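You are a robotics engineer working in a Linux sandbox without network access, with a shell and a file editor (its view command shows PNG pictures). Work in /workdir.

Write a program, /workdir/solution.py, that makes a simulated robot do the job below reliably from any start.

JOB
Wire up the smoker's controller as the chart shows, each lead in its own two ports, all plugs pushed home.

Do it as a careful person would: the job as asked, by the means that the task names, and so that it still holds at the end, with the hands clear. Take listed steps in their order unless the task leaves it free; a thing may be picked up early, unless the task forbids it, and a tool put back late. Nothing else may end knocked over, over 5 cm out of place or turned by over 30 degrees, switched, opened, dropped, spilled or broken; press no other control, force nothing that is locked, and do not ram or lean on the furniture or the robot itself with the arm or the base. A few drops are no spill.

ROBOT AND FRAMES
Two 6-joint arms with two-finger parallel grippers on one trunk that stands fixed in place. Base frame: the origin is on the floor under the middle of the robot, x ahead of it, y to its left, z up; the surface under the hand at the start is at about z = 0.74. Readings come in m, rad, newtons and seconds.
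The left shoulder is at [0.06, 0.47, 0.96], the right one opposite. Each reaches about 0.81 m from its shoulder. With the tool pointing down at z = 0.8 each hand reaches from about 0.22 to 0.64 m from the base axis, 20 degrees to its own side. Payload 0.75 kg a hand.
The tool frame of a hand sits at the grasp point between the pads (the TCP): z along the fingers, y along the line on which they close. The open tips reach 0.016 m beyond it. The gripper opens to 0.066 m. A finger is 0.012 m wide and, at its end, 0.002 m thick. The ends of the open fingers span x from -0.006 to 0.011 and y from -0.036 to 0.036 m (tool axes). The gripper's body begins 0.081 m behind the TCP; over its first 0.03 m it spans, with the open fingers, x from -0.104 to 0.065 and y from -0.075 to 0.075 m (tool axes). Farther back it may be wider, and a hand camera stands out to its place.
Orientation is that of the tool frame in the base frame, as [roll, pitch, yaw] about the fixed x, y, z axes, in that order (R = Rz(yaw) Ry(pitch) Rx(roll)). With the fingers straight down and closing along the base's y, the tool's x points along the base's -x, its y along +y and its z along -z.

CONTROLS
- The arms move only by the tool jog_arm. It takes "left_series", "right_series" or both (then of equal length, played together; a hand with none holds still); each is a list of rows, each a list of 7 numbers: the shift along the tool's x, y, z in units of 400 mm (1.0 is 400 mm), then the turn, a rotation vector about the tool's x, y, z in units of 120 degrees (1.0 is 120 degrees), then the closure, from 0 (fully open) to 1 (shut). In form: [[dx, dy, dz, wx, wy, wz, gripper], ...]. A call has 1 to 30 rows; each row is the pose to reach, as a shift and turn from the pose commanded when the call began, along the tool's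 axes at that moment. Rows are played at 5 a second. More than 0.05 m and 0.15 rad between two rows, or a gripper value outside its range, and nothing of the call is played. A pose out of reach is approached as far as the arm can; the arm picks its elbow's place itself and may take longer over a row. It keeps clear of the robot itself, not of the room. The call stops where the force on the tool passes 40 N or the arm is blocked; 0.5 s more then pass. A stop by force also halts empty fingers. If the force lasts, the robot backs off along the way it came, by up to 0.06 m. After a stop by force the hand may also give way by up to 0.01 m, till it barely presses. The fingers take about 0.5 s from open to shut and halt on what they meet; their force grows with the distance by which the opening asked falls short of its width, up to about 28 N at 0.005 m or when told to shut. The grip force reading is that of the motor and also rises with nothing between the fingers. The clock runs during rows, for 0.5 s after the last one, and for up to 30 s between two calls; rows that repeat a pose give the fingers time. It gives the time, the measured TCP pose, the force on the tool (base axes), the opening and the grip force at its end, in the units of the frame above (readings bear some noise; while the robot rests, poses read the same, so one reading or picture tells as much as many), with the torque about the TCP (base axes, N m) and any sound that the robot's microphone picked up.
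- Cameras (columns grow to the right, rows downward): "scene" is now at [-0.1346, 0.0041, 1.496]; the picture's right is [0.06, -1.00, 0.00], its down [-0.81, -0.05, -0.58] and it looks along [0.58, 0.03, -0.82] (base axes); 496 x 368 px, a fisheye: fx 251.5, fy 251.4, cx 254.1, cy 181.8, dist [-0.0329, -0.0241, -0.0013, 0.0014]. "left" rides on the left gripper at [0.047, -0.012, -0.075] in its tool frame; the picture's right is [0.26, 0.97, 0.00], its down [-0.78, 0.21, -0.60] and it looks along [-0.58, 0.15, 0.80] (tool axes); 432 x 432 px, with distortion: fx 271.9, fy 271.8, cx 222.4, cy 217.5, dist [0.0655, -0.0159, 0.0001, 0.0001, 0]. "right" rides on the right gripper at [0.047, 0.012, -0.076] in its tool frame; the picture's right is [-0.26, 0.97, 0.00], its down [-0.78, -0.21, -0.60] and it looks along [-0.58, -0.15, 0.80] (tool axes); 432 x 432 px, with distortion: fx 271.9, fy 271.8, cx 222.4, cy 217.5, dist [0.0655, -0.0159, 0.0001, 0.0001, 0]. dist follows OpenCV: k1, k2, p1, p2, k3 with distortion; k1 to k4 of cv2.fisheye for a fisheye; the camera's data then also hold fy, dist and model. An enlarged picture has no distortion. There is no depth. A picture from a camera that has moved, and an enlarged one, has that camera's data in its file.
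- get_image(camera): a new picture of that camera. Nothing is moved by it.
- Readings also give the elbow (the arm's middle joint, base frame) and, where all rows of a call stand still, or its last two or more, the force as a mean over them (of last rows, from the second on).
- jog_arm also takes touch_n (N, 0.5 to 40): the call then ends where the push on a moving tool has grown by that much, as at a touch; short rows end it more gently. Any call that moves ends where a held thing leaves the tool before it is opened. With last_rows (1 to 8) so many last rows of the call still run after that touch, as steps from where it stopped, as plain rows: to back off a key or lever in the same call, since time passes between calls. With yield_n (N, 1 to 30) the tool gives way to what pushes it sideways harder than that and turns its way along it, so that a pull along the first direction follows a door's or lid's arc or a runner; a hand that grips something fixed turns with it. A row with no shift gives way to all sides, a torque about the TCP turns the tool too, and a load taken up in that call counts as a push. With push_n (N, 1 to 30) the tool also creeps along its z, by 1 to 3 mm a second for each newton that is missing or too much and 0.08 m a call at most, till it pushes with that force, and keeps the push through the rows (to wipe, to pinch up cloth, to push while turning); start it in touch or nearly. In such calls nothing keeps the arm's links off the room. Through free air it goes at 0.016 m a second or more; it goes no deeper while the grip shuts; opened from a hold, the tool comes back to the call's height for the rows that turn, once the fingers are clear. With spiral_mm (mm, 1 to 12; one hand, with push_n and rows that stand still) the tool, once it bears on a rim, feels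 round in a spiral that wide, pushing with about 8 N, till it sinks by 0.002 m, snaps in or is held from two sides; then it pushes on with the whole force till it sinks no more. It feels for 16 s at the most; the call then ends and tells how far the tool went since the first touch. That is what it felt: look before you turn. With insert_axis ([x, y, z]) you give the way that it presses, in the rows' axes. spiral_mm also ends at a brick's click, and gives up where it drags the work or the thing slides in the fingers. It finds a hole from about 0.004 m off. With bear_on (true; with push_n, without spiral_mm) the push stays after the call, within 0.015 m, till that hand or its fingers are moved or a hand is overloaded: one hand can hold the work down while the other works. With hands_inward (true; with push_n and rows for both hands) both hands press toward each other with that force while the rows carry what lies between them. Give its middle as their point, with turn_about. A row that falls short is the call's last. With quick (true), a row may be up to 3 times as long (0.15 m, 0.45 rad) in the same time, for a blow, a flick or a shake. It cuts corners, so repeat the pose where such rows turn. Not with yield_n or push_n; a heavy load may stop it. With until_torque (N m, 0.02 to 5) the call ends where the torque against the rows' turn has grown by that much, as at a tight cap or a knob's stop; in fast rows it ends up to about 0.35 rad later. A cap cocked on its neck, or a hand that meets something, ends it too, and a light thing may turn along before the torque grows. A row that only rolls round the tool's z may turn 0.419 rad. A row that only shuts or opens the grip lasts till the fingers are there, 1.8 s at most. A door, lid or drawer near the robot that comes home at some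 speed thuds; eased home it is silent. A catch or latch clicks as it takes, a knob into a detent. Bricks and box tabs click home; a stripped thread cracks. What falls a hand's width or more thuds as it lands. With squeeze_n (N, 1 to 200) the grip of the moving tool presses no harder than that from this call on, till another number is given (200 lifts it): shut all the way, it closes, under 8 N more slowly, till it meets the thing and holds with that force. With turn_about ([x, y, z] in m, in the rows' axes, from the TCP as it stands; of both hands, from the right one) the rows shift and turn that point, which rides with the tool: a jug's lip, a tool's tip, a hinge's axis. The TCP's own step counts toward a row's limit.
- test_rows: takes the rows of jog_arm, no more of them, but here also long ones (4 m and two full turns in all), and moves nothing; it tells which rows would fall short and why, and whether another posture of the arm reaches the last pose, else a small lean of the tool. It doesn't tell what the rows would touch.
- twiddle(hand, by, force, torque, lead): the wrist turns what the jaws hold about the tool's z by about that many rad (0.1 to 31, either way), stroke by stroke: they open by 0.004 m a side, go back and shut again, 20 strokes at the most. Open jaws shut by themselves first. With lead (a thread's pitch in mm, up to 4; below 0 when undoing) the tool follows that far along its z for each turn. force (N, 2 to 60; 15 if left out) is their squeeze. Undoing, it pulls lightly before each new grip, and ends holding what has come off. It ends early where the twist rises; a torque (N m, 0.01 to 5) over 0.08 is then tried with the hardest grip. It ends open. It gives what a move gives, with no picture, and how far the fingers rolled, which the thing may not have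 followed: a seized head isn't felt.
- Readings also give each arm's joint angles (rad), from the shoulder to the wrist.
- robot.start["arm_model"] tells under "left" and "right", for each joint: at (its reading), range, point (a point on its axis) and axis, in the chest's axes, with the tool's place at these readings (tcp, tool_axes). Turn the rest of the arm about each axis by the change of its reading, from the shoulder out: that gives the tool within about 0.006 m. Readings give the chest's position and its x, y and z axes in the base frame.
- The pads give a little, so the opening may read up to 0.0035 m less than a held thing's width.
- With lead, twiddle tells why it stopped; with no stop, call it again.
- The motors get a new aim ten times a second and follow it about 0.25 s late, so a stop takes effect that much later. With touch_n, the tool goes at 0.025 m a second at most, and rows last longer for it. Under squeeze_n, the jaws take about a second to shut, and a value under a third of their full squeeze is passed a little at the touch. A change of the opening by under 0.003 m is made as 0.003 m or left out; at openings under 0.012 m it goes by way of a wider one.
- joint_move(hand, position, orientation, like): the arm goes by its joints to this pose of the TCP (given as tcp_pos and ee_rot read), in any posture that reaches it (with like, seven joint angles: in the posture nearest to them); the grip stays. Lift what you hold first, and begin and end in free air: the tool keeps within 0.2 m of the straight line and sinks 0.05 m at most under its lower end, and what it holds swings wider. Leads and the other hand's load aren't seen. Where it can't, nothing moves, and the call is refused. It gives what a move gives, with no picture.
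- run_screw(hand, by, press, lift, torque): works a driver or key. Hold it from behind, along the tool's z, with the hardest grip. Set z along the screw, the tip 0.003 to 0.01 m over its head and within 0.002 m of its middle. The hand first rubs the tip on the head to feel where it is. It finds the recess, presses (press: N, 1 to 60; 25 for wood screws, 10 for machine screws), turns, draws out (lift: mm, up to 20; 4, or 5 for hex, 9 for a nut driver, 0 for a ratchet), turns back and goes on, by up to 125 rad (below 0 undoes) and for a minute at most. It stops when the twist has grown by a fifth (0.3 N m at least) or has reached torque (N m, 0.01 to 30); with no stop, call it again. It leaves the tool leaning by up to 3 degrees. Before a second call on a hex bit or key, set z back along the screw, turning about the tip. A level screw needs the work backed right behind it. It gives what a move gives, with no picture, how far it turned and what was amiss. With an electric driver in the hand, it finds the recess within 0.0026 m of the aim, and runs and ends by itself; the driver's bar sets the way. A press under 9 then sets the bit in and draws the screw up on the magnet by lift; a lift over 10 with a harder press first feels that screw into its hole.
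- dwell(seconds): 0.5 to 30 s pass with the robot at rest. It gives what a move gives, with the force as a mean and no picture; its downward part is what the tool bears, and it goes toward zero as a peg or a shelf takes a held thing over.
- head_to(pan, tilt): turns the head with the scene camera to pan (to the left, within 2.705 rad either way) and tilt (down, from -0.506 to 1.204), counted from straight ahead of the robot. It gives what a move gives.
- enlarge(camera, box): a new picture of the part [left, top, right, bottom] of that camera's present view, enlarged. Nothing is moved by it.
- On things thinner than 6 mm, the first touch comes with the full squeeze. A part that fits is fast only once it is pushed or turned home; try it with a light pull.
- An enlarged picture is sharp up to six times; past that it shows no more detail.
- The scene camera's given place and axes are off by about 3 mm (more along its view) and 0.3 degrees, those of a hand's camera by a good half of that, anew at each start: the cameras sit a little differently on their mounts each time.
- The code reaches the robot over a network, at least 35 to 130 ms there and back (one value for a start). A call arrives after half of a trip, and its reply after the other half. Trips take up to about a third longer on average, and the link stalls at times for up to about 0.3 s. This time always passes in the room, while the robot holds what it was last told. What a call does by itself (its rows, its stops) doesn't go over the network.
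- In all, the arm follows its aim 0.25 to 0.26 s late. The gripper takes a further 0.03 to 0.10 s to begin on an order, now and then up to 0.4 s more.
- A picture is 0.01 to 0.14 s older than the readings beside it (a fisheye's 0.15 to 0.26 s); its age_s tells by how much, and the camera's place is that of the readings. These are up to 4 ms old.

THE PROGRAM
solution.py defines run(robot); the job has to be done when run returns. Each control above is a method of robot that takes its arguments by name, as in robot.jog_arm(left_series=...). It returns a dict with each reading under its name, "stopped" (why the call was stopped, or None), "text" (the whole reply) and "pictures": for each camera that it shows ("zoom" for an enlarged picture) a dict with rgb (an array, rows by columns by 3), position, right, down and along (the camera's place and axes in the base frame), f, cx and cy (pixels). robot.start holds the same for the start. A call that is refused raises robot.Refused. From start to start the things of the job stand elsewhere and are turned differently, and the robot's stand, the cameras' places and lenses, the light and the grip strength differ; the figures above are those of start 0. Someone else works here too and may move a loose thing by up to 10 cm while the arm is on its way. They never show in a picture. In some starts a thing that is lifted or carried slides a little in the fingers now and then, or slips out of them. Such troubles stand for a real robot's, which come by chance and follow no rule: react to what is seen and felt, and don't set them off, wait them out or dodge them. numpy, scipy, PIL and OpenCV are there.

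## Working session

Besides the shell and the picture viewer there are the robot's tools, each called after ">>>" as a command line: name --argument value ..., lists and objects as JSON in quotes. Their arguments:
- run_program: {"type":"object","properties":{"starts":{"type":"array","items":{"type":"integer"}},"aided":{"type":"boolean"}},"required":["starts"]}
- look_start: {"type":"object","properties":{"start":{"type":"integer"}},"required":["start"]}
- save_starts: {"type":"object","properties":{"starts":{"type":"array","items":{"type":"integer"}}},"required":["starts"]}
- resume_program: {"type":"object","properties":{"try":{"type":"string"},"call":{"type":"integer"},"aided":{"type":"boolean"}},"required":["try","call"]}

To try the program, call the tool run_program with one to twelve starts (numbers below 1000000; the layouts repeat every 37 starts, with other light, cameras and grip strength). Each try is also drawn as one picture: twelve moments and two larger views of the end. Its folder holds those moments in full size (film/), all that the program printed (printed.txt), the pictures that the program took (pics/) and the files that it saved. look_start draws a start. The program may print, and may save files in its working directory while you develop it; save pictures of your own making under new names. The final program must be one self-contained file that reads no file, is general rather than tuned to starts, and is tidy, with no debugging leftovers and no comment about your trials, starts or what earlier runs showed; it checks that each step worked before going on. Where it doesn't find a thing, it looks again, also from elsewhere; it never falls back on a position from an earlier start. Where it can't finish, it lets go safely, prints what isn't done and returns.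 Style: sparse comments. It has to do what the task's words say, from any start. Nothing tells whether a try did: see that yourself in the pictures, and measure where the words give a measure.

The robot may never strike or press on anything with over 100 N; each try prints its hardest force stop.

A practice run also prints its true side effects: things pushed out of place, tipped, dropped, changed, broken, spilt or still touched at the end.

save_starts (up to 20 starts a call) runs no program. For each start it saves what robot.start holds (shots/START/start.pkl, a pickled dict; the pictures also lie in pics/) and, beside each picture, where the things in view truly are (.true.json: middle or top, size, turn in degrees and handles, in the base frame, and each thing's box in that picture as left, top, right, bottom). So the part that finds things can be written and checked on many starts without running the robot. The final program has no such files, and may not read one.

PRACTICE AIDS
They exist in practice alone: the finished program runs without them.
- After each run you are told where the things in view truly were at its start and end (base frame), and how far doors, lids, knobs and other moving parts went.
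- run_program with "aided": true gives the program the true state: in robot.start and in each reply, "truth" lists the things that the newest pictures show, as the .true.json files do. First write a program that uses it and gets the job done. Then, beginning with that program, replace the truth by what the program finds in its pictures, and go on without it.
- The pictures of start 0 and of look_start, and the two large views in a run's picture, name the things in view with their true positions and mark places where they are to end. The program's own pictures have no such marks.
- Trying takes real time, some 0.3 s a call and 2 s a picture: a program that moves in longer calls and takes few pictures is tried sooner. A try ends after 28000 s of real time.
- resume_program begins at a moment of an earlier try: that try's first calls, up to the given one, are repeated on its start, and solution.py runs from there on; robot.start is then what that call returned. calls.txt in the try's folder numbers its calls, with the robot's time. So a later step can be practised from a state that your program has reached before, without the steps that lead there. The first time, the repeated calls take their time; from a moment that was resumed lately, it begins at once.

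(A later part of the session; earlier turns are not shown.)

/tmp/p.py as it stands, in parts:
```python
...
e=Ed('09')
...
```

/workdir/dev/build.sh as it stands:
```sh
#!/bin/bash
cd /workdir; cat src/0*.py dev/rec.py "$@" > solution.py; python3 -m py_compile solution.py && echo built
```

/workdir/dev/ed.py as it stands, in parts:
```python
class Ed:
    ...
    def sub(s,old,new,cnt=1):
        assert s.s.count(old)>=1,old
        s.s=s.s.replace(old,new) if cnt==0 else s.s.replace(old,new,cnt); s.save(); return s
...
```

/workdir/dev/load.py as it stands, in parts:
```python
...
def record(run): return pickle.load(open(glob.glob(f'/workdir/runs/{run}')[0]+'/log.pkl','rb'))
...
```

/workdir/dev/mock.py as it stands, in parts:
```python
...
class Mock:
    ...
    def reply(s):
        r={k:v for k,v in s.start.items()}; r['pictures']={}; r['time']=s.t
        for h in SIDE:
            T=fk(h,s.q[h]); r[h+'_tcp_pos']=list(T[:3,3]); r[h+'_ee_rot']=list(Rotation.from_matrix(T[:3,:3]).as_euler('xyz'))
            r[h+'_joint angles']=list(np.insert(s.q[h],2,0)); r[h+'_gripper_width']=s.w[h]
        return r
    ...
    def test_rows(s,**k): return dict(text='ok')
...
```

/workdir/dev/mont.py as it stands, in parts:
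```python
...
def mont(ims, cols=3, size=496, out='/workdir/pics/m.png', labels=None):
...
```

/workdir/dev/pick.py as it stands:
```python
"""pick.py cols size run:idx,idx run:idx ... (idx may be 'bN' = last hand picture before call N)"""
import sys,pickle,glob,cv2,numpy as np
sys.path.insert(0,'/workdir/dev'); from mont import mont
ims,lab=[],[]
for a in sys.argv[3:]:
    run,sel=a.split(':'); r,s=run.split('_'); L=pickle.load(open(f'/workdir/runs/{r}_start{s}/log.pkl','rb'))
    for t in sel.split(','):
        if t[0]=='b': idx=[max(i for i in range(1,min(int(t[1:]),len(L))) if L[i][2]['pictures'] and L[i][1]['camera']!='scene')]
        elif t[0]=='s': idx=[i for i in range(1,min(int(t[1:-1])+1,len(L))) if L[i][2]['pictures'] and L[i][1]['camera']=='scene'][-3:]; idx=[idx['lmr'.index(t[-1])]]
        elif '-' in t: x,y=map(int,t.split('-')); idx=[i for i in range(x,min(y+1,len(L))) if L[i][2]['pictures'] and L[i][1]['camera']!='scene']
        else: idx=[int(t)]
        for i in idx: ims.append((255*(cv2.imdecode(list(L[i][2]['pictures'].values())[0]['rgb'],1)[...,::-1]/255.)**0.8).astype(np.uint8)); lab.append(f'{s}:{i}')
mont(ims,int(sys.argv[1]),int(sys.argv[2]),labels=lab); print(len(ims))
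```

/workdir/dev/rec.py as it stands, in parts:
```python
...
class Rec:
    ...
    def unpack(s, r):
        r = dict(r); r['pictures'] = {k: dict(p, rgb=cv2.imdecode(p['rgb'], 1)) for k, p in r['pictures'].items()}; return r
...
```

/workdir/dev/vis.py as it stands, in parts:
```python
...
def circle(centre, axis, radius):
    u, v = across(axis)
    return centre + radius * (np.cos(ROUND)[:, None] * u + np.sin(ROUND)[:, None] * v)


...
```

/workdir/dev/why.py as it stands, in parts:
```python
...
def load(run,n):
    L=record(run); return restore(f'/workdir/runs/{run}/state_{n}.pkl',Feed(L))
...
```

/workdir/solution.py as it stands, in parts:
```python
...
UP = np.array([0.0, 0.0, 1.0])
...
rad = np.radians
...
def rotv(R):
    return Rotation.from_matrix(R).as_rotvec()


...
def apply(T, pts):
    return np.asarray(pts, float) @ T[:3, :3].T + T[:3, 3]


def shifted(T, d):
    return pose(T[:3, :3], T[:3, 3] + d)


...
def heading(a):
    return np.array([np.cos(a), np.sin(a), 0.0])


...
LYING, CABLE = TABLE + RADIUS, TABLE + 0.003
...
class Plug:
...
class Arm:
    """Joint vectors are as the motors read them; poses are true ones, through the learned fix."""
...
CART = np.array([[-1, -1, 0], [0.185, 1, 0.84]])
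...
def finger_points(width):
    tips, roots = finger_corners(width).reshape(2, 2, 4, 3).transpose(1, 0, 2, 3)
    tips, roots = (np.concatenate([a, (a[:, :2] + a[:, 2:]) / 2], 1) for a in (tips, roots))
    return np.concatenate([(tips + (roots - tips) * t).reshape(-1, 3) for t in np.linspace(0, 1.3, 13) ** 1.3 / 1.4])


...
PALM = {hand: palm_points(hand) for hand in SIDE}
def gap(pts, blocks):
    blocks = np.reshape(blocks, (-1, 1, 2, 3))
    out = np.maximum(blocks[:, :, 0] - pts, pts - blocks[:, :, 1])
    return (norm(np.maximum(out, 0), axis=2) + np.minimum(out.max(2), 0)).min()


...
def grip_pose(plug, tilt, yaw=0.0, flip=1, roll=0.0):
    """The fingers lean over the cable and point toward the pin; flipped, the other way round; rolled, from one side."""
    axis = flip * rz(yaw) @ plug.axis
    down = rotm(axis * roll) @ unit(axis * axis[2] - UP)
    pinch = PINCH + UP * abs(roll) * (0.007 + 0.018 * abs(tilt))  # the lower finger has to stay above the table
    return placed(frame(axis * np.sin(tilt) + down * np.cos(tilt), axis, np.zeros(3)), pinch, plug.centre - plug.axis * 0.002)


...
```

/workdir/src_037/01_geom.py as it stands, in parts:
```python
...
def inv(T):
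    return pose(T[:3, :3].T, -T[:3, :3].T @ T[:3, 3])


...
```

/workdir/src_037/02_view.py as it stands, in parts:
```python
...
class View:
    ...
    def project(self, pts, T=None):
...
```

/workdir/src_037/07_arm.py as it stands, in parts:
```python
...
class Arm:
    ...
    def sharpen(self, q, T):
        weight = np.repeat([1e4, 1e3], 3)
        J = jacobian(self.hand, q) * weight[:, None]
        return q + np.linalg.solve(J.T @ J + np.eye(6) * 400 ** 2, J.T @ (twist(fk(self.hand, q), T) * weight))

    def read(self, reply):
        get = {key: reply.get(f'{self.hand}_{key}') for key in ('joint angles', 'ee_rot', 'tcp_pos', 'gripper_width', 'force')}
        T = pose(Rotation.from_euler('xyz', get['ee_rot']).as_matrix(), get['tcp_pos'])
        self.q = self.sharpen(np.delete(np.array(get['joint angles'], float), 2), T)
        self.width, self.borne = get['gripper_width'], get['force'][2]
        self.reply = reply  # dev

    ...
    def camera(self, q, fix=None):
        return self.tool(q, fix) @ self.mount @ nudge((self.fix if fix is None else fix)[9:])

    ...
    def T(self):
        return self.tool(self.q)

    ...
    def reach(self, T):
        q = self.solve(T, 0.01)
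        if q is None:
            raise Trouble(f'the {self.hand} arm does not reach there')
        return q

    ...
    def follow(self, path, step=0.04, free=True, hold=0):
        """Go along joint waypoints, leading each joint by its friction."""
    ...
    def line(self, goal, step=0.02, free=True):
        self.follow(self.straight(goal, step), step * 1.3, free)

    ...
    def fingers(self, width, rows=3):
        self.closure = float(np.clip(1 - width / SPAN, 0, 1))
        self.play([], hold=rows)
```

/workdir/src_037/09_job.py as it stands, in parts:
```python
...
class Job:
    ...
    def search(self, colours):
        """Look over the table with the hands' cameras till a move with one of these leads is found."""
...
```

```bash
cd /workdir; grep -nE "^(MOVE|survey|options| sight|Trying|seeking| down| in hand| set down| brink)" runs/037_start131/printed.txt | sed -n '1,14p' | cut -c1-260; echo ...; sed -n '/^MOVE 559/,/^MOVE 836/p' runs/037_start131/printed.txt | grep -E "^(MOVE|survey|options| sight|seeking| down| in hand| set down| brink)" | cut -c1-200; python3 dev/pick.py 4 380 037_131:s74l,s74m,b80,b97,b563,b815,b817,b821
```

```text
6:survey ora0:0.335/-0.456/-96/0.94,0.372/-0.125/84/0.94 yel0:0.385/0.297/84/0.93,0.371/-0.037/-90/0.93 gre0:0.235/-0.143/84/0.95 blu0:0.320/-0.105/78/0.94,0.259/-0.433/-102/0.94 pur0:0.237/0.292/96/0.95,0.287/-0.039/-84/0.95
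7:options ora:14.1 yel:14.9 gre:6.6 blu:10.2 pur:5.8
8:seeking red
9:survey
10:options
11:survey red0:0.199/0.293/90/0.94 yel0:0.380/0.291/90/0.94 pur0:0.234/0.287/96/0.91
12:options
13:survey red0:0.200/-0.039/-90/0.89,0.202/0.280/90/0.65 yel0:0.373/-0.042/-90/0.94 pur0:0.287/-0.043/-84/0.94
14:options red:19.2
15:MOVE 74 left red [0.2017 0.28 ] port None [0. 0. 0. 0.] 1 ROLL
16: sight 2 0.8313 [0.1999 0.2936 0.7476] [ 0.0106 0.9998 -0.0142]
17:Trying again: the red plug lies otherwise than it seemed.
20:survey ora0:0.335/-0.456/-96/0.94,0.372/-0.125/84/0.94 yel0:0.385/0.297/84/0.93,0.371/-0.037/-90/0.93 gre0:0.235/-0.143/84/0.95 blu0:0.320/-0.105/78/0.94,0.259/-0.433/-102/0.94 pur0:0.237/0.292/96/0.95,0.287/-0.039/-84/0.95
21:options ora:14.1 yel:15.0 gre:6.6 blu:10.3 pur:5.8
...
MOVE 559 left red [ 0.2007 -0.035 ] port None [0. 0. 0. 0.] 1 ROLL
 sight 3 0.8375 [ 0.1999 -0.0395 0.7497] [-0.0011 -0.9997 0.0233]
survey
options
survey
options
survey red0:0.200/0.293/90/0.95
options
survey red0:0.200/-0.039/-90/1.00,0.202/0.279/90/0.62
options red:17.0
MOVE 578 left red [0.2017 0.279 ] port None [0. 0. 0. 0.] 1 ROLL
 sight 2 0.8625 [0.2  0.2934 0.7478] [-0.003  0.997 -0.0772]
survey
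options
survey
options
survey red0:0.200/0.293/90/1.00
options
survey red0:0.200/-0.040/-90/0.91,0.202/0.279/90/0.66
options red:20.6
MOVE 597 left red [0.2017 0.279 ] port None [0. 0. 0. 0.] 1 ROLL
 sight 2 0.8313 [0.2  0.2936 0.7475] [ 0.0101 0.9998 -0.0162]
survey
options
survey
options
survey red0:0.200/0.294/89/1.00
options
survey red0:0.200/-0.039/-90/0.89,0.202/0.279/90/0.65
options red:24.7
MOVE 616 left red [0.2017 0.279 ] port None [0. 0. 0. 0.] 1 ROLL
 sight 2 0.8313 [0.2  0.2936 0.7473] [ 0.0105 0.9998 -0.016 ]
survey
options
survey
options
survey red0:0.200/0.294/89/1.00
options
survey red0:0.200/-0.040/-90/0.91,0.202/0.279/90/0.65
options red:28.7
MOVE 635 left red [0.2017 0.279 ] port None [0. 0. 0. 0.] 1 ROLL
 sight 2 0.8313 [0.2002 0.2935 0.7475] [ 0.0107 0.9999 -0.0108]
survey
options
survey
options
survey red0:0.200/0.293/89/1.00
options
survey red0:0.200/-0.039/-90/0.89,0.202/0.281/90/0.68
options red:32.5
MOVE 654 left red [0.2017 0.281 ] port None [0. 0. 0. 0.] 1 ROLL
 sight 2 0.8438 [0.1998 0.2937 0.7473] [ 0.012  0.9999 -0.0075]
survey
options
survey
options
survey red0:0.200/0.294/89/1.00
options
survey red0:0.200/-0.039/-90/0.88,0.202/0.281/90/0.69
options red:36.3
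MOVE 673 left red [0.2017 0.281 ] port None [0. 0. 0. 0.] 1 ROLL
 sight 3 0.8313 [0.2  0.2936 0.7476] [-0.0043 0.9963 -0.0859]
survey
options
survey
options
survey red0:0.200/0.294/90/1.00
options
survey red0:0.200/-0.038/-90/0.89,0.202/0.281/90/0.68
options red:40.5
MOVE 692 left red [0.2017 0.281 ] port None [0. 0. 0. 0.] 1 ROLL
 sight 2 0.8375 [0.1997 0.2934 0.7474] [ 0.0117 0.9999 -0.0096]
survey
options
survey
options
survey red0:0.200/0.293/89/1.00
options
survey red0:0.200/-0.039/-90/0.89,0.200/0.293/89/1.00
options
survey
options
survey red0:0.200/0.293/89/1.00
options
survey red0:0.201/-0.041/-90/0.87
options red:9.7
MOVE 717 right red [ 0.2007 -0.041 ] port None [0. 0. 0. 0.] 1 ROLL
 sight 2 0.8438 [ 0.2001 -0.0343 0.75 ] [-0.0039 -1.   0.0039]
survey
options
survey
options
survey red0:0.200/0.293/90/0.95
options
survey red0:0.200/-0.034/-90/1.00
options
survey
options
survey red0:0.201/0.294/90/0.94
options red:8.7
MOVE 740 left red [0.2007 0.294 ] port None [0. 0. 0. 0.] 1 ROLL
 sight 2 0.8313 [0.1996 0.2936 0.7476] [0.0149 0.9999 0.0073]
survey
options
survey
options
survey red0:0.200/0.294/89/1.00
options
survey red0:0.200/-0.039/-90/0.87,0.200/0.294/89/1.00
options
survey
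options
survey red0:0.200/0.294/89/1.00
options
survey red0:0.201/-0.041/-90/0.87
options red:13.7
MOVE 765 right red [ 0.2007 -0.041 ] port None [0. 0. 0. 0.] 1 ROLL
 sight 2 0.8313 [ 0.2  -0.0345 0.7503] [-0.0006 -0.9997 0.0246]
survey
options
survey
options
survey red0:0.200/0.293/90/0.95
options
survey red0:0.200/-0.035/-90/1.00,0.202/0.285/90/0.80
options red:48.0
MOVE 784 left red [0.2017 0.285 ] port None [0. 0. 0. 0.] 1 ROLL
 sight 2 0.8375 [0.1998 0.2937 0.7476] [0.0143 0.9999 0.0067]
survey
options
survey
options
survey red0:0.200/0.294/89/1.00
options
survey red0:0.200/-0.038/-90/0.84,0.200/0.294/89/1.00
options
survey
options
survey red0:0.200/0.294/89/1.00
options
survey red0:0.201/-0.041/-90/0.88
options red:14.7
MOVE 809 left red [ 0.2007 -0.041 ] port None [0. 0. 0. 0.] 1 ROLL
 sight 2 0.8438 [ 0.2003 -0.0396 0.7494] [-0.0049 -0.9999 0.0119]
 sight 3 0.8313 [ 0.2002 -0.0399 0.7504] [-0.0033 -0.9999 0.0152]
 sight 3 0.825 [ 0.1997 -0.0401 0.7501] [-0.0072 -0.9999 0.0098]
 down [ 0.  0. -15.] 0.023 [ 0.1257 1.3047 -0.249 ] [-6. 17.5 7.3]
 in hand 1 0.65 [ 5.2 0.7 11.3] [-0.0845 0.5973] 0.0133
 set down 0.311 [0.3508 0.05  0.7475] [ 0.0015 -1.   -0.  ]
survey red0:0.371/0.378/96/0.92
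 brink 1 [0.17]
survey red0:0.357/0.050/-96/0.93,0.371/0.378/96/0.93
options red:0.6
MOVE 836 left red [0.3707 0.378 ] port 0 [ 32.  0. 20. -40.] 1 
8
```

View /workdir/pics/m.png

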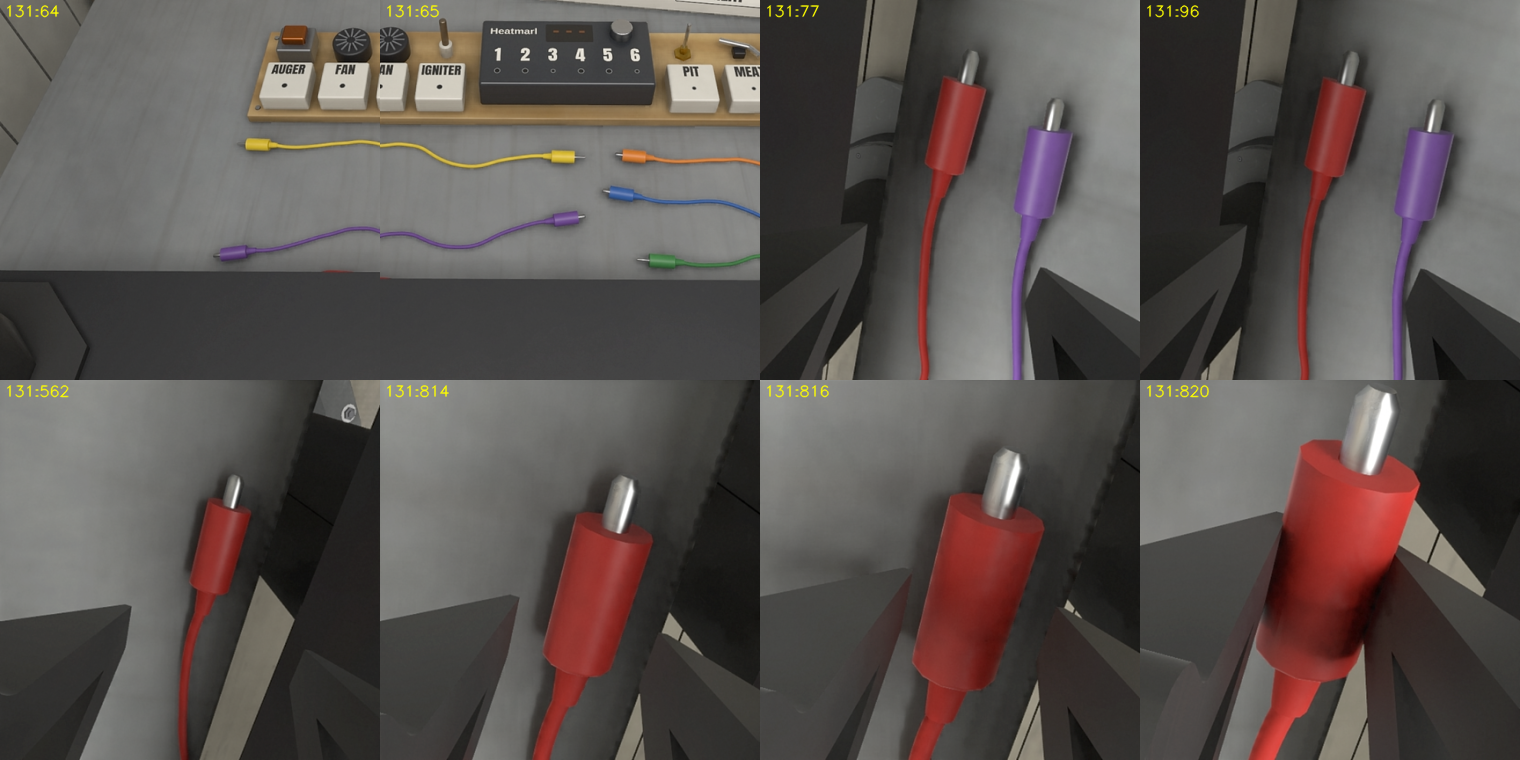

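```bash
cd /workdir; ls shots | sort -n | tr '\n' ' '; python3 - <<'E'
import pickle
L=pickle.load(open('dev/layouts.pkl','rb'))
print(type(L),len(L))
k=list(L)[0] if isinstance(L,dict) else 0
print(str(L[k])[:900])
E
ls shots/0; ls shots/0/pics
```

```text
0 1 2 3 4 5 6 7 8 9 10 11 <class 'list'> 12
(array([[ 9.99999725e-01, -7.41045383e-04,  0.00000000e+00,
         5.05678127e-01],
       [ 7.41045383e-04,  9.99999725e-01,  0.00000000e+00,
        -4.03737412e-02],
       [ 0.00000000e+00,  0.00000000e+00,  1.00000000e+00,
         0.00000000e+00],
       [ 0.00000000e+00,  0.00000000e+00,  0.00000000e+00,
         1.00000000e+00]]), {'red': [(array([0.51667813, 0.422     , 0.7475    ]), array([0.30901699, 0.95105652, 0.        ]), np.float32(0.8864023)), (array([0.43667813, 0.097     , 0.7475    ]), array([-0.20791169, -0.9781476 ,  0.        ]), np.float32(0.8836773))], 'orange': [(array([ 0.43967813, -0.399     ,  0.7475    ]), array([-1.8369702e-16, -1.0000000e+00,  0.0000000e+00]), np.float32(0.8879517)), (array([ 0.44567813, -0.065     ,  0.7475    ]), array([6.123234e-17, 1.000000e+00, 0.000000e+00]), np.float32(0.8602031))], 'yellow': [(array([ 0.39867813, -0.064     ,  0.
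pics
start.pkl
000_left.json
000_left.png
000_left.true.json
000_right.json
000_right.png
000_right.true.json
000_scene.json
000_scene.png
000_scene.true.json
```

```bash
cd /workdir; cat src/01_geom.py | sed -n 1,155p; cat dev/why.py
```

```text
"""Wire the smoker's controller as its chart shows."""
from collections import namedtuple
from contextlib import suppress
from itertools import product

import cv2
import numpy as np
from scipy import ndimage
from scipy.optimize import least_squares, linear_sum_assignment
from scipy.spatial.distance import cdist
from scipy.spatial.transform import Rotation

SIDE = {'left': 1.0, 'right': -1.0}
UP = np.array([0.0, 0.0, 1.0])
STAR = np.array([[1.0, 0, 0], [-1, 0, 0], [0, 1, 0], [0, -1, 0]])
rad = np.radians
norm = np.linalg.norm


class Trouble(Exception):
    pass


# Geometry

def unit(v):
    return np.asarray(v, float) / (norm(v) + 1e-12)


def rx(a):
    c, s = np.cos(a), np.sin(a)
    return np.array([[1, 0, 0], [0, c, -s], [0, s, c]])


def ry(a):
    c, s = np.cos(a), np.sin(a)
    return np.array([[c, 0, s], [0, 1, 0], [-s, 0, c]])


def rz(a):
    c, s = np.cos(a), np.sin(a)
    return np.array([[c, -s, 0], [s, c, 0], [0, 0, 1]])


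def rotm(v):
    return cv2.Rodrigues(np.array(v, float))[0]


def rotv(R):
    return Rotation.from_matrix(R).as_rotvec()


def pose(R, p):
    T = np.eye(4)
    T[:3, :3], T[:3, 3] = R, p
    return T


def nudge(x):
    return pose(rotm(x[3:]), x[:3])


def inv(T):
    return pose(T[:3, :3].T, -T[:3, :3].T @ T[:3, 3])


def apply(T, pts):
    return np.asarray(pts, float) @ T[:3, :3].T + T[:3, 3]


def shifted(T, d):
    return pose(T[:3, :3], T[:3, 3] + d)


def twist(A, B):
    return np.r_[B[:3, 3] - A[:3, 3], rotv(B[:3, :3] @ A[:3, :3].T)]


def heading(a):
    return np.array([np.cos(a), np.sin(a), 0.0])


def bearing(v):
    return np.arctan2(v[1], v[0])


def wrap(a):
    return (a + np.pi) % (2 * np.pi) - np.pi


def across(axis):
    u = unit(np.cross(axis, np.eye(3)[np.argmin(np.abs(axis))]))
    return u, np.cross(axis, u)


def frame(z, x, p):
    z = unit(z)
    x = unit(x - z * np.dot(x, z))
    return pose(np.array([x, np.cross(z, x), z]).T, p)


def grid(x0, x1, y0, y1, step, z):
    """Points of a level plane laid out like a picture taken from above by the robot."""
    X, Y = np.meshgrid(np.arange(x1, x0 - step / 2, -step), np.arange(y1, y0 - step / 2, -step), indexing='ij')
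    return np.dstack([X, Y, np.full_like(X, z)])


# Arm kinematics

Q_LOW = np.array([-3.054, -1.815, 0.035, -3.054, -1.832, -3.054])
Q_HIGH = np.array([3.054, 1.221, 3.106, 3.054, 2.199, 3.054])
UPPER, FORE, HAND, CRANK = np.hypot(0.05955, 0.3), 0.3, 0.1998, np.arctan2(0.05955, 0.3)
FLANGE = np.array([[0.0, 0, 1], [0, 1, 0], [-1, 0, 0]])


def shoulder(hand):
    return np.array([0.06, 0.47 * SIDE[hand], 0.96])


def links(hand, q):
    s = -SIDE[hand]
    R = rz(s * q[0]) @ ry(q[1])
    elbow = shoulder(hand) + R @ [0.05955, 0, 0.3]
    R = R @ ry(q[2] - np.pi / 2)
    wrist = elbow + R[:, 0] * FORE
    R = R @ rx(s * q[3]) @ ry(q[4]) @ rx(s * q[5])
    return elbow, wrist, pose(R @ FLANGE, wrist + R[:, 0] * HAND)


def fk(hand, q):
    return links(hand, q)[2]


def ik(hand, T):
    s = -SIDE[hand]
    w = T[:3, 3] - HAND * T[:3, 2] - shoulder(hand)
    d = norm(w)
    if not 0.14 < d < UPPER + FORE - 1e-4:
        return []
    lean = np.arctan2(np.hypot(w[0], w[1]), w[2]) - np.arccos((d * d + UPPER ** 2 - FORE ** 2) / (2 * d * UPPER))
    bend = np.pi - np.arccos((UPPER ** 2 + FORE ** 2 - d * d) / (2 * UPPER * FORE))
    M = (rz(bearing(w)) @ ry(lean + bend - np.pi / 2)).T @ T[:3, :3] @ FLANGE.T
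    return [np.array([s * bearing(w), lean - CRANK, bend + CRANK, s * np.arctan2(k * M[1, 0], -k * M[2, 0]),
                      k * np.arccos(np.clip(M[0, 0], -1, 1)), s * np.arctan2(k * M[0, 1], k * M[0, 2])]) for k in (1, -1)]


def jacobian(hand, q):
    T = fk(hand, q)
    J = np.zeros((6, 6))
    for i in range(6):
        D = fk(hand, q + 1e-5 * np.eye(6)[i])
        W = D[:3, :3] @ T[:3, :3].T
        J[:, i] = np.r_[D[:3, 3] - T[:3, 3], W[2, 1], W[0, 2], W[1, 0]] / 1e-5
    return J

import sys
exec(open('/workdir/dev/load.py').read())
def load(run,n):
    L=record(run); return restore(f'/workdir/runs/{run}/state_{n}.pkl',Feed(L))
def table(job,plug,tilts=(40,20,0,-20,-35),yaws=(0,15,-15,30,-30,45,-45),op=0.024):
    P=Planner(job)
    print('plug local',job.board.local(plug.centre))
    for arm in P.arms:
        for flip in (1,-1):
            for t in tilts:
                row=[]
                for y in yaws:
                    T=grip_pose(plug,rad(t),rad(y),flip)
                    s=strain(arm,T)+strain(arm,shifted(T,UP*0.08))
                    opening = 2 * (RADIUS / np.cos(rad(y)) + 0.005 * abs(np.tan(rad(y))) + 0.004)
                    b,f=job.room.clearance(arm.hand,T,opening)
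                    row.append('     --      ' if s>=NEVER else f'{s:4.1f}/{b*1000:3.0f}/{f*1000:3.0f} ')
                if any('/' in r for r in row): print(arm.hand[0],f'{flip:2d} {t:3d}',*row)
if __name__=='__main__':
    job=load('025_start19',445); job.strands={}
    for p in (Plug('orange',[0.455,-0.034,LYING],heading(rad(90)),0.9),Plug('orange',[0.466,-0.367,LYING],heading(rad(-84)),0.9)): table(job,p)
    job=load('025_start20',427); job.strands={}
    for p in (Plug('red',[0.204,0.297,LYING],heading(rad(90)),0.9),Plug('red',[0.204,-0.033,LYING],heading(rad(-90)),0.9)): table(job,p)
```

```bash
cd /workdir; cat dev/load.py; cat > dev/cart.py <<'E'
exec(open('/workdir/dev/why.py').read().split("if __name__")[0])
from mont import mont
run='037_start131'
L=record(run); job=load(run,803)
ims=[];lab=[]
for i in [int(a) for a in sys.argv[1:]]:
    r=Rec.unpack(None,L[i][2]); cam=L[i][1]['camera']; v=View(list(r['pictures'].values())[0])
    if cam!='scene':
        arm=job.arms[cam]; j=max(k for k in range(i) if L[k][0]=='jog_arm'); arm.read(L[j][2]); v.T=arm.camera(arm.sharpen(arm.q,v.given@inv(arm.mount)))
    else: v.T=v.given@job.board.camera_error
    im=cv2.resize((255*(v.rgb/255.)**0.5).astype(np.uint8),None,fx=2,fy=2)
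    for (x,z),c in (((0.185,0.84),(255,0,0)),((0.185,0.74),(0,255,0)),((0.175,0.83),(0,200,255))):
        pts=np.array([[x,y,z] for y in np.arange(-0.6,0.6,0.01)])
        ok=(pts-v.eye)@v.T[:3,2]>0.03
        for u in v.project(pts[ok]):
            if np.abs(u).max()<2000: cv2.circle(im,tuple(np.int32(u*2+0.5)),2,c,-1)
    ims.append(im); lab.append(str(i))
mont(ims,3,520,labels=lab)
E
python3 - <<'E'
import pickle
L=pickle.load(open('/workdir/runs/037_start131/log.pkl','rb'))
print([(i,e[0][:3],e[1]['camera'][0]) for i,e in enumerate(L) if i>=784 and i<822 and e[2]['pictures']])
E
ls runs/037_start131/state*
```

```text
import sys, pickle, glob, time; sys.path.insert(0,'/workdir/dev')
from mont import mont
for _f in sorted(glob.glob('/workdir/src/0*.py')): exec(compile(open(_f).read(),_f,'exec'))
np.set_printoptions(precision=4,suppress=True,linewidth=170)
exec(open('/workdir/dev/rec.py').read())
def record(run): return pickle.load(open(glob.glob(f'/workdir/runs/{run}')[0]+'/log.pkl','rb'))
class Feed:
    "serves the recorded reply number i to whatever is asked"
    def __init__(s,L): s.L=L; s.start=Rec.unpack(s,L[0][2]); s.i=0
    def __getattr__(s,n): return lambda **k: Rec.unpack(s,s.L[s.i][2])
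def hand_view(job,i):
    L=job.robot.L; arm=job.arms[L[i][1]['camera']]
    j=max(k for k in range(i) if 'left_tcp_pos' in L[k][2]); arm.read(L[j][2]); job.robot.i=i
    return arm.look() if L[i][0]=='get_image' else arm.look(np.array([[0,0,0.]]))
def replay_board(run):
    L=record(run); rec=Rec(None,glob.glob(f'/workdir/runs/{run}')[0]+'/log.pkl',10**6); job=Job(rec); job.find_board()
    job.robot=Feed(L)
    for a in job.arms.values(): a.robot=job.robot
    return job,L
def old_board(s):
    L=record(f'011_start{s}'); wide=View(L[0]['pic']); white=white_point(wide.rgb)
    V=[View(e['pic']) for e in L]
    b=Board(spot_board(wide)[1],V[1:4])
    for v in V: v.white=white; v.T=v.given@b.camera_error
    return b,V,L
def harvested(pattern,kind):
    out=[]
    for f in sorted(glob.glob(f'/workdir/dev/h_{pattern}.pkl')):
        for e in pickle.load(open(f,'rb')):
            if e['kind']==kind:
                v=View.__new__(View); v.__dict__.update(e['view']); v.masks=None; e['view']=v; e['run']=f.split('h_')[1][:-4]
                e['given']=Plug(*e['given']); e['seen']=e['seen'] and Plug(*e['seen']); out.append(e)
    return out
[(787, 'enl', 'l'), (790, 'enl', 's'), (791, 'enl', 's'), (792, 'enl', 's'), (793, 'enl', 's'), (794, 'enl', 's'), (795, 'enl', 's'), (798, 'get', 'l'), (800, 'get', 'l'), (802, 'get', 'l'), (804, 'get', 'l'), (806, 'get', 'l'), (808, 'get', 'l'), (812, 'enl', 'l'), (814, 'enl', 'l'), (816, 'enl', 'l'), (820, 'enl', 'l')]
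runs/037_start131/state_136.pkl
runs/037_start131/state_173.pkl
runs/037_start131/state_211.pkl
runs/037_start131/state_230.pkl
runs/037_start131/state_255.pkl
runs/037_start131/state_290.pkl
runs/037_start131/state_332.pkl
runs/037_start131/state_368.pkl
runs/037_start131/state_404.pkl
runs/037_start131/state_453.pkl
runs/037_start131/state_491.pkl
runs/037_start131/state_525.pkl
runs/037_start131/state_564.pkl
runs/037_start131/state_583.pkl
runs/037_start131/state_60.pkl
runs/037_start131/state_602.pkl
runs/037_start131/state_621.pkl
runs/037_start131/state_640.pkl
runs/037_start131/state_659.pkl
runs/037_start131/state_678.pkl
runs/037_start131/state_697.pkl
runs/037_start131/state_722.pkl
runs/037_start131/state_745.pkl
runs/037_start131/state_770.pkl
runs/037_start131/state_789.pkl
runs/037_start131/state_79.pkl
runs/037_start131/state_830.pkl
runs/037_start131/state_867.pkl
runs/037_start131/state_902.pkl
runs/037_start131/state_98.pkl
```

```bash
cd /workdir; sed -i 's/load(run,803)/load(run,789)/' dev/cart.py; python3 dev/cart.py 794 800 802 806 808 812
```

```text
(no output)
```

View /workdir/pics/m.png

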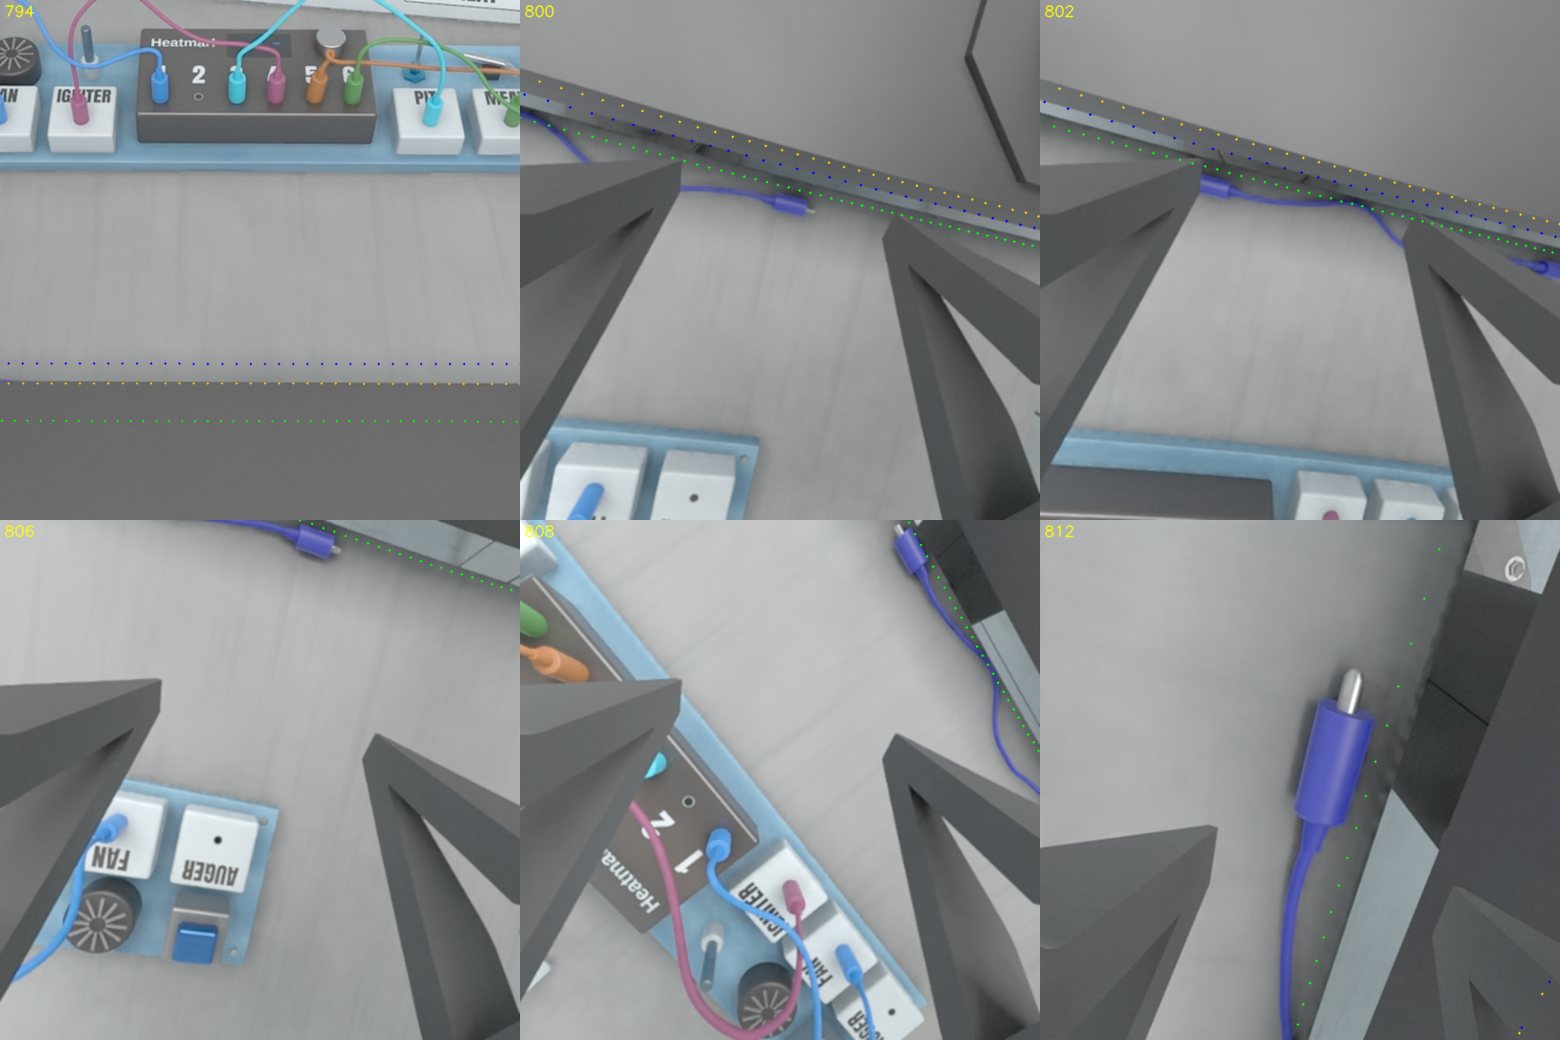

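```bash
cd /workdir; grep -h -m1 "'orange'" runs/03[0247]_*/printed.txt | cut -c1-18 | tr -d '[]' | awk '{printf "%.3f ", $1}' | tr ' ' '\n' | sort -n | tr '\n' ' '; cat > /tmp/main_t.py <<'E'
def run(robot):
    for hand, y, turn in (('left', 0.29, 90), ('left', -0.04, -90)):
        arm = Arm(robot, hand)
        for roll in (0, 15, -15):
            rows = []
            xs = np.arange(0.24, 0.165, -0.005)
            Ts = [grip_pose(Plug('red', [x, y, LYING], heading(rad(turn))), 0, 0, 1, rad(roll)) for x in xs]
            Ts = [shifted(Ts[0], UP * 0.15)] + Ts
            for T in Ts:
                D = inv(arm.order) @ T
                rows.append([*map(float, np.r_[D[:3, 3] / 0.4, rotv(D[:3, :3]) / rad(120), 0.65])])
            r = robot.test_rows(**{hand + '_series': rows})
            g = [(round(x, 3), round(gap(apply(T, PALM[hand]), CART) * 1000, 1), round(gap(apply(T, finger_points(0.023)), CART) * 1000, 1)) for x, T in zip(xs, Ts[1:])]
            print(hand, y, roll, r['text'][:700], '\n', [tuple(map(float, a)) for a in g[5:]])
E
cp solution.py /tmp/solution_037.py; dev/build.sh /tmp/main_t.py
```

```text
0.446 0.448 0.450 0.450 0.450 0.451 0.452 0.452 0.452 0.453 0.455 0.455 0.456 0.456 0.456 0.457 0.458 0.461 0.498 0.499 0.499 0.499 0.499 0.500 0.502 0.503 0.503 0.503 0.504 0.504 0.505 0.505 0.507 0.507 0.507 0.507 0.508 0.508 0.508 0.508 0.508 0.548 0.550 0.550 0.552 0.554 0.555 0.564 built
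```

>>> run_program --starts '[131]'

```text
start 131: the program ran to its end; ended at 1 s after 6 calls; force stops 0; side effects: none; picture: runs/038_start131/film.png
truly, at the start (base frame, m): orange lead middle [0.357, -0.287, 0.743]; orange plug middle [0.375, -0.122, 0.747], turned 4.0 degrees; orange plug middle [0.339, -0.451, 0.747], turned -3.0 degrees; purple lead middle [0.264, 0.128, 0.743]; purple plug middle [0.289, -0.036, 0.747], turned 12.0 degrees; yellow lead middle [0.38, 0.131, 0.743]; yellow plug middle [0.386, 0.299, 0.747], turned 8.0 degrees; yellow plug middle [0.373, -0.037, 0.747], turned 1.0 degrees; green lead middle [0.227, -0.306, 0.743]; green plug middle [0.216, -0.474, 0.747], turned 3.0 degrees; blue lead middle [0.293, -0.266, 0.743]; blue plug middle [0.322, -0.103, 0.747], turned -8.0 degrees; blue plug middle [0.263, -0.429, 0.747], turned 144.0 degrees
truly, at the end (base frame, m): orange lead middle [0.357, -0.287, 0.743]; orange plug middle [0.375, -0.122, 0.747], turned 4.0 degrees; orange plug middle [0.339, -0.451, 0.747], turned -3.0 degrees; purple lead middle [0.264, 0.128, 0.743]; purple plug middle [0.289, -0.036, 0.747], turned 12.0 degrees; yellow lead middle [0.38, 0.131, 0.743]; yellow plug middle [0.386, 0.299, 0.747], turned 8.0 degrees; yellow plug middle [0.373, -0.037, 0.747], turned 1.0 degrees; green lead middle [0.227, -0.306, 0.743]; green plug middle [0.216, -0.474, 0.747], turned 3.0 degrees; blue lead middle [0.293, -0.266, 0.743]; blue plug middle [0.322, -0.103, 0.747], turned -8.0 degrees; blue plug middle [0.263, -0.429, 0.747], turned 144.0 degrees
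4, 15, 16 (row 3: the arm would meet the robot's body; short by 0.004 m and 0.0 rad; no clear posture reaches the last pose from here) 
 [(0.215, -1.0, -3.6), (0.21, -3.0, -8.6), (0.205, -6.0, -13.6), (0.2, -6.0, -18.6), (0.195, -6.0, -23.6), (0.19, -6.0, -26.5), (0.185, -6.0, -31.5), (0.18, -6.0, -34.6), (0.175, -6.0, -39.6), (0.17, -6.0, -42.6)]
left 0.29 15 left hand would fall short: row 7, 8, 9, 10, 11, 12, 13, 14, 15, 16 (row 7: the arm would meet the robot's body; short by 0.003 m and 0.0 rad; no clear posture reaches the last pose from here) 
 [(0.215, 12.8, 15.0), (0.21, 10.5, 10.0), (0.205, 10.0, 5.0), (0.2, 9.0, 0.0), (0.195, 5.8, -5.0), (0.19, 0.8, -10.0), (0.185, 0.1, -15.0), (0.18, 0.1, -20.0), (0.175, -2.7, -25.0), (0.17, -2.7, -30.0)]
left 0.29 -15 left hand would fall short: row 2, 3, 4, 5, 6, 7, 8, 9, 10, 11, 12, 13, 14, 15, 16 (row 2: the arm would meet the robot's body; short by 0.056 m and 0.0 rad; no clear posture reaches the last pose from here) 
 [(0.215, -21.8, -20.5), (0.21, -21.8, -25.5), (0.205, -21.8, -30.5), (0.2, -21.8, -33.9), (0.195, -21.8, -36.5), (0.19, -21.8, -40.9), (0.185, -21.8, -42.6), (0.18, -21.8, -47.6), (0.175, -21.8, -48.8), (0.17, -21.8, -53.8)]
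left -0.04 0 left hand would fall short: row 4, 5, 6, 7, 8, 9, 10, 11, 12, 13, 14, 15, 16 (row 4: the arm would meet the robot's body; short by 0.006 m and 0.0 rad; no clear posture reaches the last pose from here) 
 [(0.215, -1.0, -3.6), (0.21, -1.0, -8.6), (0.205, -1.0, -13.6), (0.2, -1.0, -18.6), (0.195, -1.0, -23.6), (0.19, -1.0, -26.5), (0.185, -4.0, -31.5), (0.18, -6.0, -34.6), (0.175, -6.0, -39.6), (0.17, -6.0, -42.6)]
left -0.04 15 left hand would fall short: row 2, 3, 4, 5, 6, 7, 8, 9, 10, 11, 12, 13, 14, 15, 16 (row 2: the arm would meet the robot's body; short by 0.049 m and 0.0 rad; no clear posture reaches the last pose from here) 
 [(0.215, -21.8, -20.5), (0.21, -21.8, -25.5), (0.205, -21.8, -30.5), (0.2, -21.8, -33.9), (0.195, -21.8, -36.5), (0.19, -21.8, -40.9), (0.185, -21.8, -42.6), (0.18, -21.8, -47.6), (0.175, -21.8, -48.8), (0.17, -21.8, -53.8)]
left -0.04 -15 left hand would fall short: row 7, 8, 9, 10, 11, 12, 13, 14, 15, 16 (row 7: the arm would meet the robot's body; short by 0.003 m and 0.0 rad; no clear posture reaches the last pose from here) 
 [(0.215, 12.8, 15.0), (0.21, 10.5, 10.0), (0.205, 10.0, 5.0), (0.2, 9.0, 0.0), (0.195, 6.6, -5.0), (0.19, 6.5, -10.0), (0.185, 4.4, -15.0), (0.18, 2.9, -20.0), (0.175, 2.9, -25.0), (0.17, 0.5, -30.0)]
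```

```bash
cd /workdir; cat > /tmp/main_t.py <<'E'
def run(robot):
    arm = Arm(robot, 'left')
    for width in (0.023, 0.0):
      arm.fingers(width, 4)
      for hand, y, turn in (('left', 0.29, 90),):
        for roll in (0, 15, 22, 30):
            rows = []
            xs = np.arange(0.225, 0.15, -0.005)
            Ts = [grip_pose(Plug('red', [x, y, LYING], heading(rad(turn))), 0, 0, 1, rad(roll)) for x in xs]
            Ts = [shifted(Ts[0], UP * 0.15)] + Ts
            for T in Ts:
                D = inv(arm.order) @ T
                rows.append([*map(float, np.r_[D[:3, 3] / 0.4, rotv(D[:3, :3]) / rad(120), arm.closure])])
            r = robot.test_rows(**{hand + '_series': rows})
            import re
            m = re.search(r'\(row (\d+): (.*?); short by (\S+)', r['text'])
            if m:
                k = int(m[1]) - 2; x = xs[k] + float(m[3])
                T = grip_pose(Plug('red', [x, y, LYING], heading(rad(turn))), 0, 0, 1, rad(roll))
                print(width, roll, m[2], 'limit', round(x, 4), 'gaps', round(gap(apply(T, PALM[hand]), CART) * 1000, 1), round(gap(apply(T, finger_points(width)), CART) * 1000, 1), 'lowest', np.sort(apply(T, finger_points(width))[:, 2])[0])
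            else: print(width, roll, r['text'][:200])
E
dev/build.sh /tmp/main_t.py; sed -n '/def finger_corners/,/^$/p' src/02_view.py; sed -n '/^MOVE 809/,/set down/p' runs/037_start131/printed.txt; python3 - <<'E'
import pickle
L=pickle.load(open('/workdir/runs/037_start131/log.pkl','rb'))
for i in range(810,820): 
    if L[i][0]=='jog_arm': print(i,L[i][2]['text'][:200].replace('\n',' | '))
E
```

```text
built
MOVE 809 left red [ 0.2007 -0.041 ] port None [0. 0. 0. 0.] 1 ROLL
 sight 2 0.8438 [ 0.2003 -0.0396 0.7494] [-0.0049 -0.9999 0.0119]
 sight 3 0.8313 [ 0.2002 -0.0399 0.7504] [-0.0033 -0.9999 0.0152]
 sight 3 0.825 [ 0.1997 -0.0401 0.7501] [-0.0072 -0.9999 0.0098]
 down [ 0.  0. -15.] 0.023 [ 0.1257 1.3047 -0.249 ] [-6. 17.5 7.3]
 in hand 1 0.65 [ 5.2 0.7 11.3] [-0.0845 0.5973] 0.0133
 set down 0.311 [0.3508 0.05  0.7475] [ 0.0015 -1.   -0.  ]
810 time: 1315.7 | left_tcp_pos: [0.2255, -0.0264, 0.8401] | left_ee_rot: [2.862, 0.025, -1.576] | left_force: [-7.9, 17.4, 1.1] | left_ft_torque: [0.26, 0.05, -0.06] | left_gripper_width: 0.0655 | left_gripper_force
811 time: 1317.1 | left_tcp_pos: [0.2261, -0.0278, 0.8395] | left_ee_rot: [2.864, 0.021, -1.576] | left_force: [-8.1, 17.7, 1.1] | left_mean force: [-8.03, 18.73, 1.11] | left_ft_torque: [-0.07, 0.02, 0.0] | left_gri
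813 time: 1319.0 | left_tcp_pos: [0.2191, -0.0288, 0.7949] | left_ee_rot: [2.836, -0.002, -1.571] | left_force: [0.9, -3.1, 4.8] | left_ft_torque: [0.25, -0.01, -0.06] | left_gripper_width: 0.0226 | left_gripper_forc
815 time: 1320.4 | left_tcp_pos: [0.2104, -0.0261, 0.7766] | left_ee_rot: [2.827, -0.002, -1.567] | left_force: [2.1, -2.9, 3.8] | left_ft_torque: [0.24, 0.05, -0.1] | left_gripper_width: 0.0226 | left_gripper_force:
817 time: 1322.1 | left_tcp_pos: [0.2086, -0.0252, 0.7666] | left_ee_rot: [2.833, 0.009, -1.565] | left_force: [-6.0, 17.5, 7.3] | left_ft_torque: [0.29, 0.22, -0.03] | left_gripper_width: 0.0226 | left_gripper_force
818 time: 1323.7 | left_tcp_pos: [0.2092, -0.027, 0.7657] | left_ee_rot: [2.838, 0.002, -1.564] | left_force: [-3.9, 8.1, 4.3] | left_mean force: [-3.88, 11.13, 4.53] | left_ft_torque: [0.26, 0.03, -0.05] | left_grip
819 time: 1325.3 | left_tcp_pos: [0.2223, -0.0273, 0.8107] | left_ee_rot: [2.831, 0.002, -1.569] | left_force: [-0.5, 0.2, -7.7] | left_ft_torque: [-0.25, -0.05, 0.05] | left_gripper_width: 0.0133 | left_gripper_forc
```

>>> run_program --starts '[131]'

```text
start 131: the program ran to its end; ended at 4 s after 10 calls; force stops 0; side effects: none; picture: runs/039_start131/film.png
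truly, at the start (base frame, m): orange lead middle [0.357, -0.287, 0.743]; orange plug middle [0.375, -0.122, 0.747], turned 4.0 degrees; orange plug middle [0.339, -0.451, 0.747], turned -3.0 degrees; purple lead middle [0.264, 0.128, 0.743]; purple plug middle [0.289, -0.036, 0.747], turned 12.0 degrees; yellow lead middle [0.38, 0.131, 0.743]; yellow plug middle [0.386, 0.299, 0.747], turned 8.0 degrees; yellow plug middle [0.373, -0.037, 0.747], turned 1.0 degrees; green lead middle [0.227, -0.306, 0.743]; green plug middle [0.216, -0.474, 0.747], turned 3.0 degrees; blue lead middle [0.293, -0.266, 0.743]; blue plug middle [0.322, -0.103, 0.747], turned -8.0 degrees; blue plug middle [0.263, -0.429, 0.747], turned 144.0 degrees
truly, at the end (base frame, m): orange lead middle [0.357, -0.287, 0.743]; orange plug middle [0.375, -0.122, 0.747], turned 4.0 degrees; orange plug middle [0.339, -0.451, 0.747], turned -3.0 degrees; purple lead middle [0.264, 0.128, 0.743]; purple plug middle [0.289, -0.036, 0.747], turned 12.0 degrees; yellow lead middle [0.38, 0.131, 0.743]; yellow plug middle [0.386, 0.299, 0.747], turned 8.0 degrees; yellow plug middle [0.373, -0.037, 0.747], turned 1.0 degrees; green lead middle [0.227, -0.306, 0.743]; green plug middle [0.216, -0.474, 0.747], turned 3.0 degrees; blue lead middle [0.293, -0.266, 0.743]; blue plug middle [0.322, -0.103, 0.747], turned -8.0 degrees; blue plug middle [0.263, -0.429, 0.747], turned 144.0 degrees
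0.023 0 the arm would meet the robot's body limit 0.223 gaps -1.0 4.4 lowest 0.7420000000000054
0.023 15 the arm would meet the robot's body limit 0.197 gaps 7.2 -3.0 lowest 0.7402046833313111
0.023 22 the arm would meet the robot's body limit 0.19 gaps 11.5 -9.5 lowest 0.7394607844945326
0.023 30 the arm would meet the robot's body limit 0.185 gaps 15.1 -13.5 lowest 0.7386610091666176
0.0 0 the arm would meet the robot's body limit 0.223 gaps -1.0 15.9 lowest 0.7420000000000054
0.0 15 the arm would meet the robot's body limit 0.185 gaps 0.1 -3.8 lowest 0.7431811023499811
0.0 22 the arm would meet the robot's body limit 0.179 gaps 1.6 -9.8 lowest 0.7437687603188029
0.0 30 the arm would meet the robot's body limit 0.174 gaps 9.8 -14.5 lowest 0.7444110091666009
```

```bash
cd /workdir; cat dev/ed.py; python3 - <<'E'
import pickle,glob,collections,re
c=collections.Counter()
for f in glob.glob('/workdir/runs/03[47]_*/log.pkl'):
    for e in pickle.load(open(f,'rb')):
        if e[0]=='jog_arm':
            for l in e[2]['text'].split('\n'):
                if not re.match(r'(left|right)_|time|chest|head',l): c[re.sub(r'[\d.]+','#',l)[:150]]+=1
for k,v in c.most_common(): print(v,k)
E
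```

```text
class Ed:
    def __init__(s,name): import glob; s.p=glob.glob(f'/workdir/src/{name}*')[0]; s.s=open(s.p).read()
    def sub(s,old,new,cnt=1):
        assert s.s.count(old)>=1,old
        s.s=s.s.replace(old,new) if cnt==0 else s.s.replace(old,new,cnt); s.save(); return s
    def block(s,start,end,new):
        a=s.s.index(start); b=s.s.index(end,a+1) if end else len(s.s); s.s=s.s[:a]+new+s.s[b:]; s.save(); return s
    def save(s): open(s.p,'w').write(s.s)
4858 right joints allow a turn about the tool's z of: [#, -#]
4281 left joints allow a turn about the tool's z of: [#, -#]
531 stops so far: #, the hardest at # N
295 heard: snap
10 heard: pop
1 stopped in row # (right hand): the held thing left the tool; the commanded pose is now the measured one
1 stopped in row # (right hand): the force on the tool passed its limit at # N (the readings are from after the stop); the commanded pose is now the mea
1 heard: thud, thud, thud
```

```bash
cd /workdir; cat > /tmp/main_t.py <<'E'
def run(robot):
    arm = Arm(robot, 'left')
    arm.fingers(0.023, 4)
    T = grip_pose(Plug('red', [0.24, 0.4, LYING + 0.03], heading(rad(90))), 0, 0, 1, rad(15))
    arm.follow([arm.reach(shifted(T, UP * 0.15))])
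    arm.line(T)
    for dx in (-0.03, -0.045, -0.05, -0.055, -0.06, -0.07, -0.03):
        try: arm.line(shifted(T, [dx, 0, 0]), 0.01)
        except Trouble as t: print('T', t)
        import re
        print(dx, arm.reply['left_tcp_pos'], arm.order[:3, 3].round(4), arm.reply['left_force'], arm.reply['stopped'], [l for l in arm.reply['text'].split('\n') if not re.match(r'(left|right)[_ ][^h]|time|chest|head', l)])
E
dev/build.sh /tmp/main_t.py
```

```text
built
```

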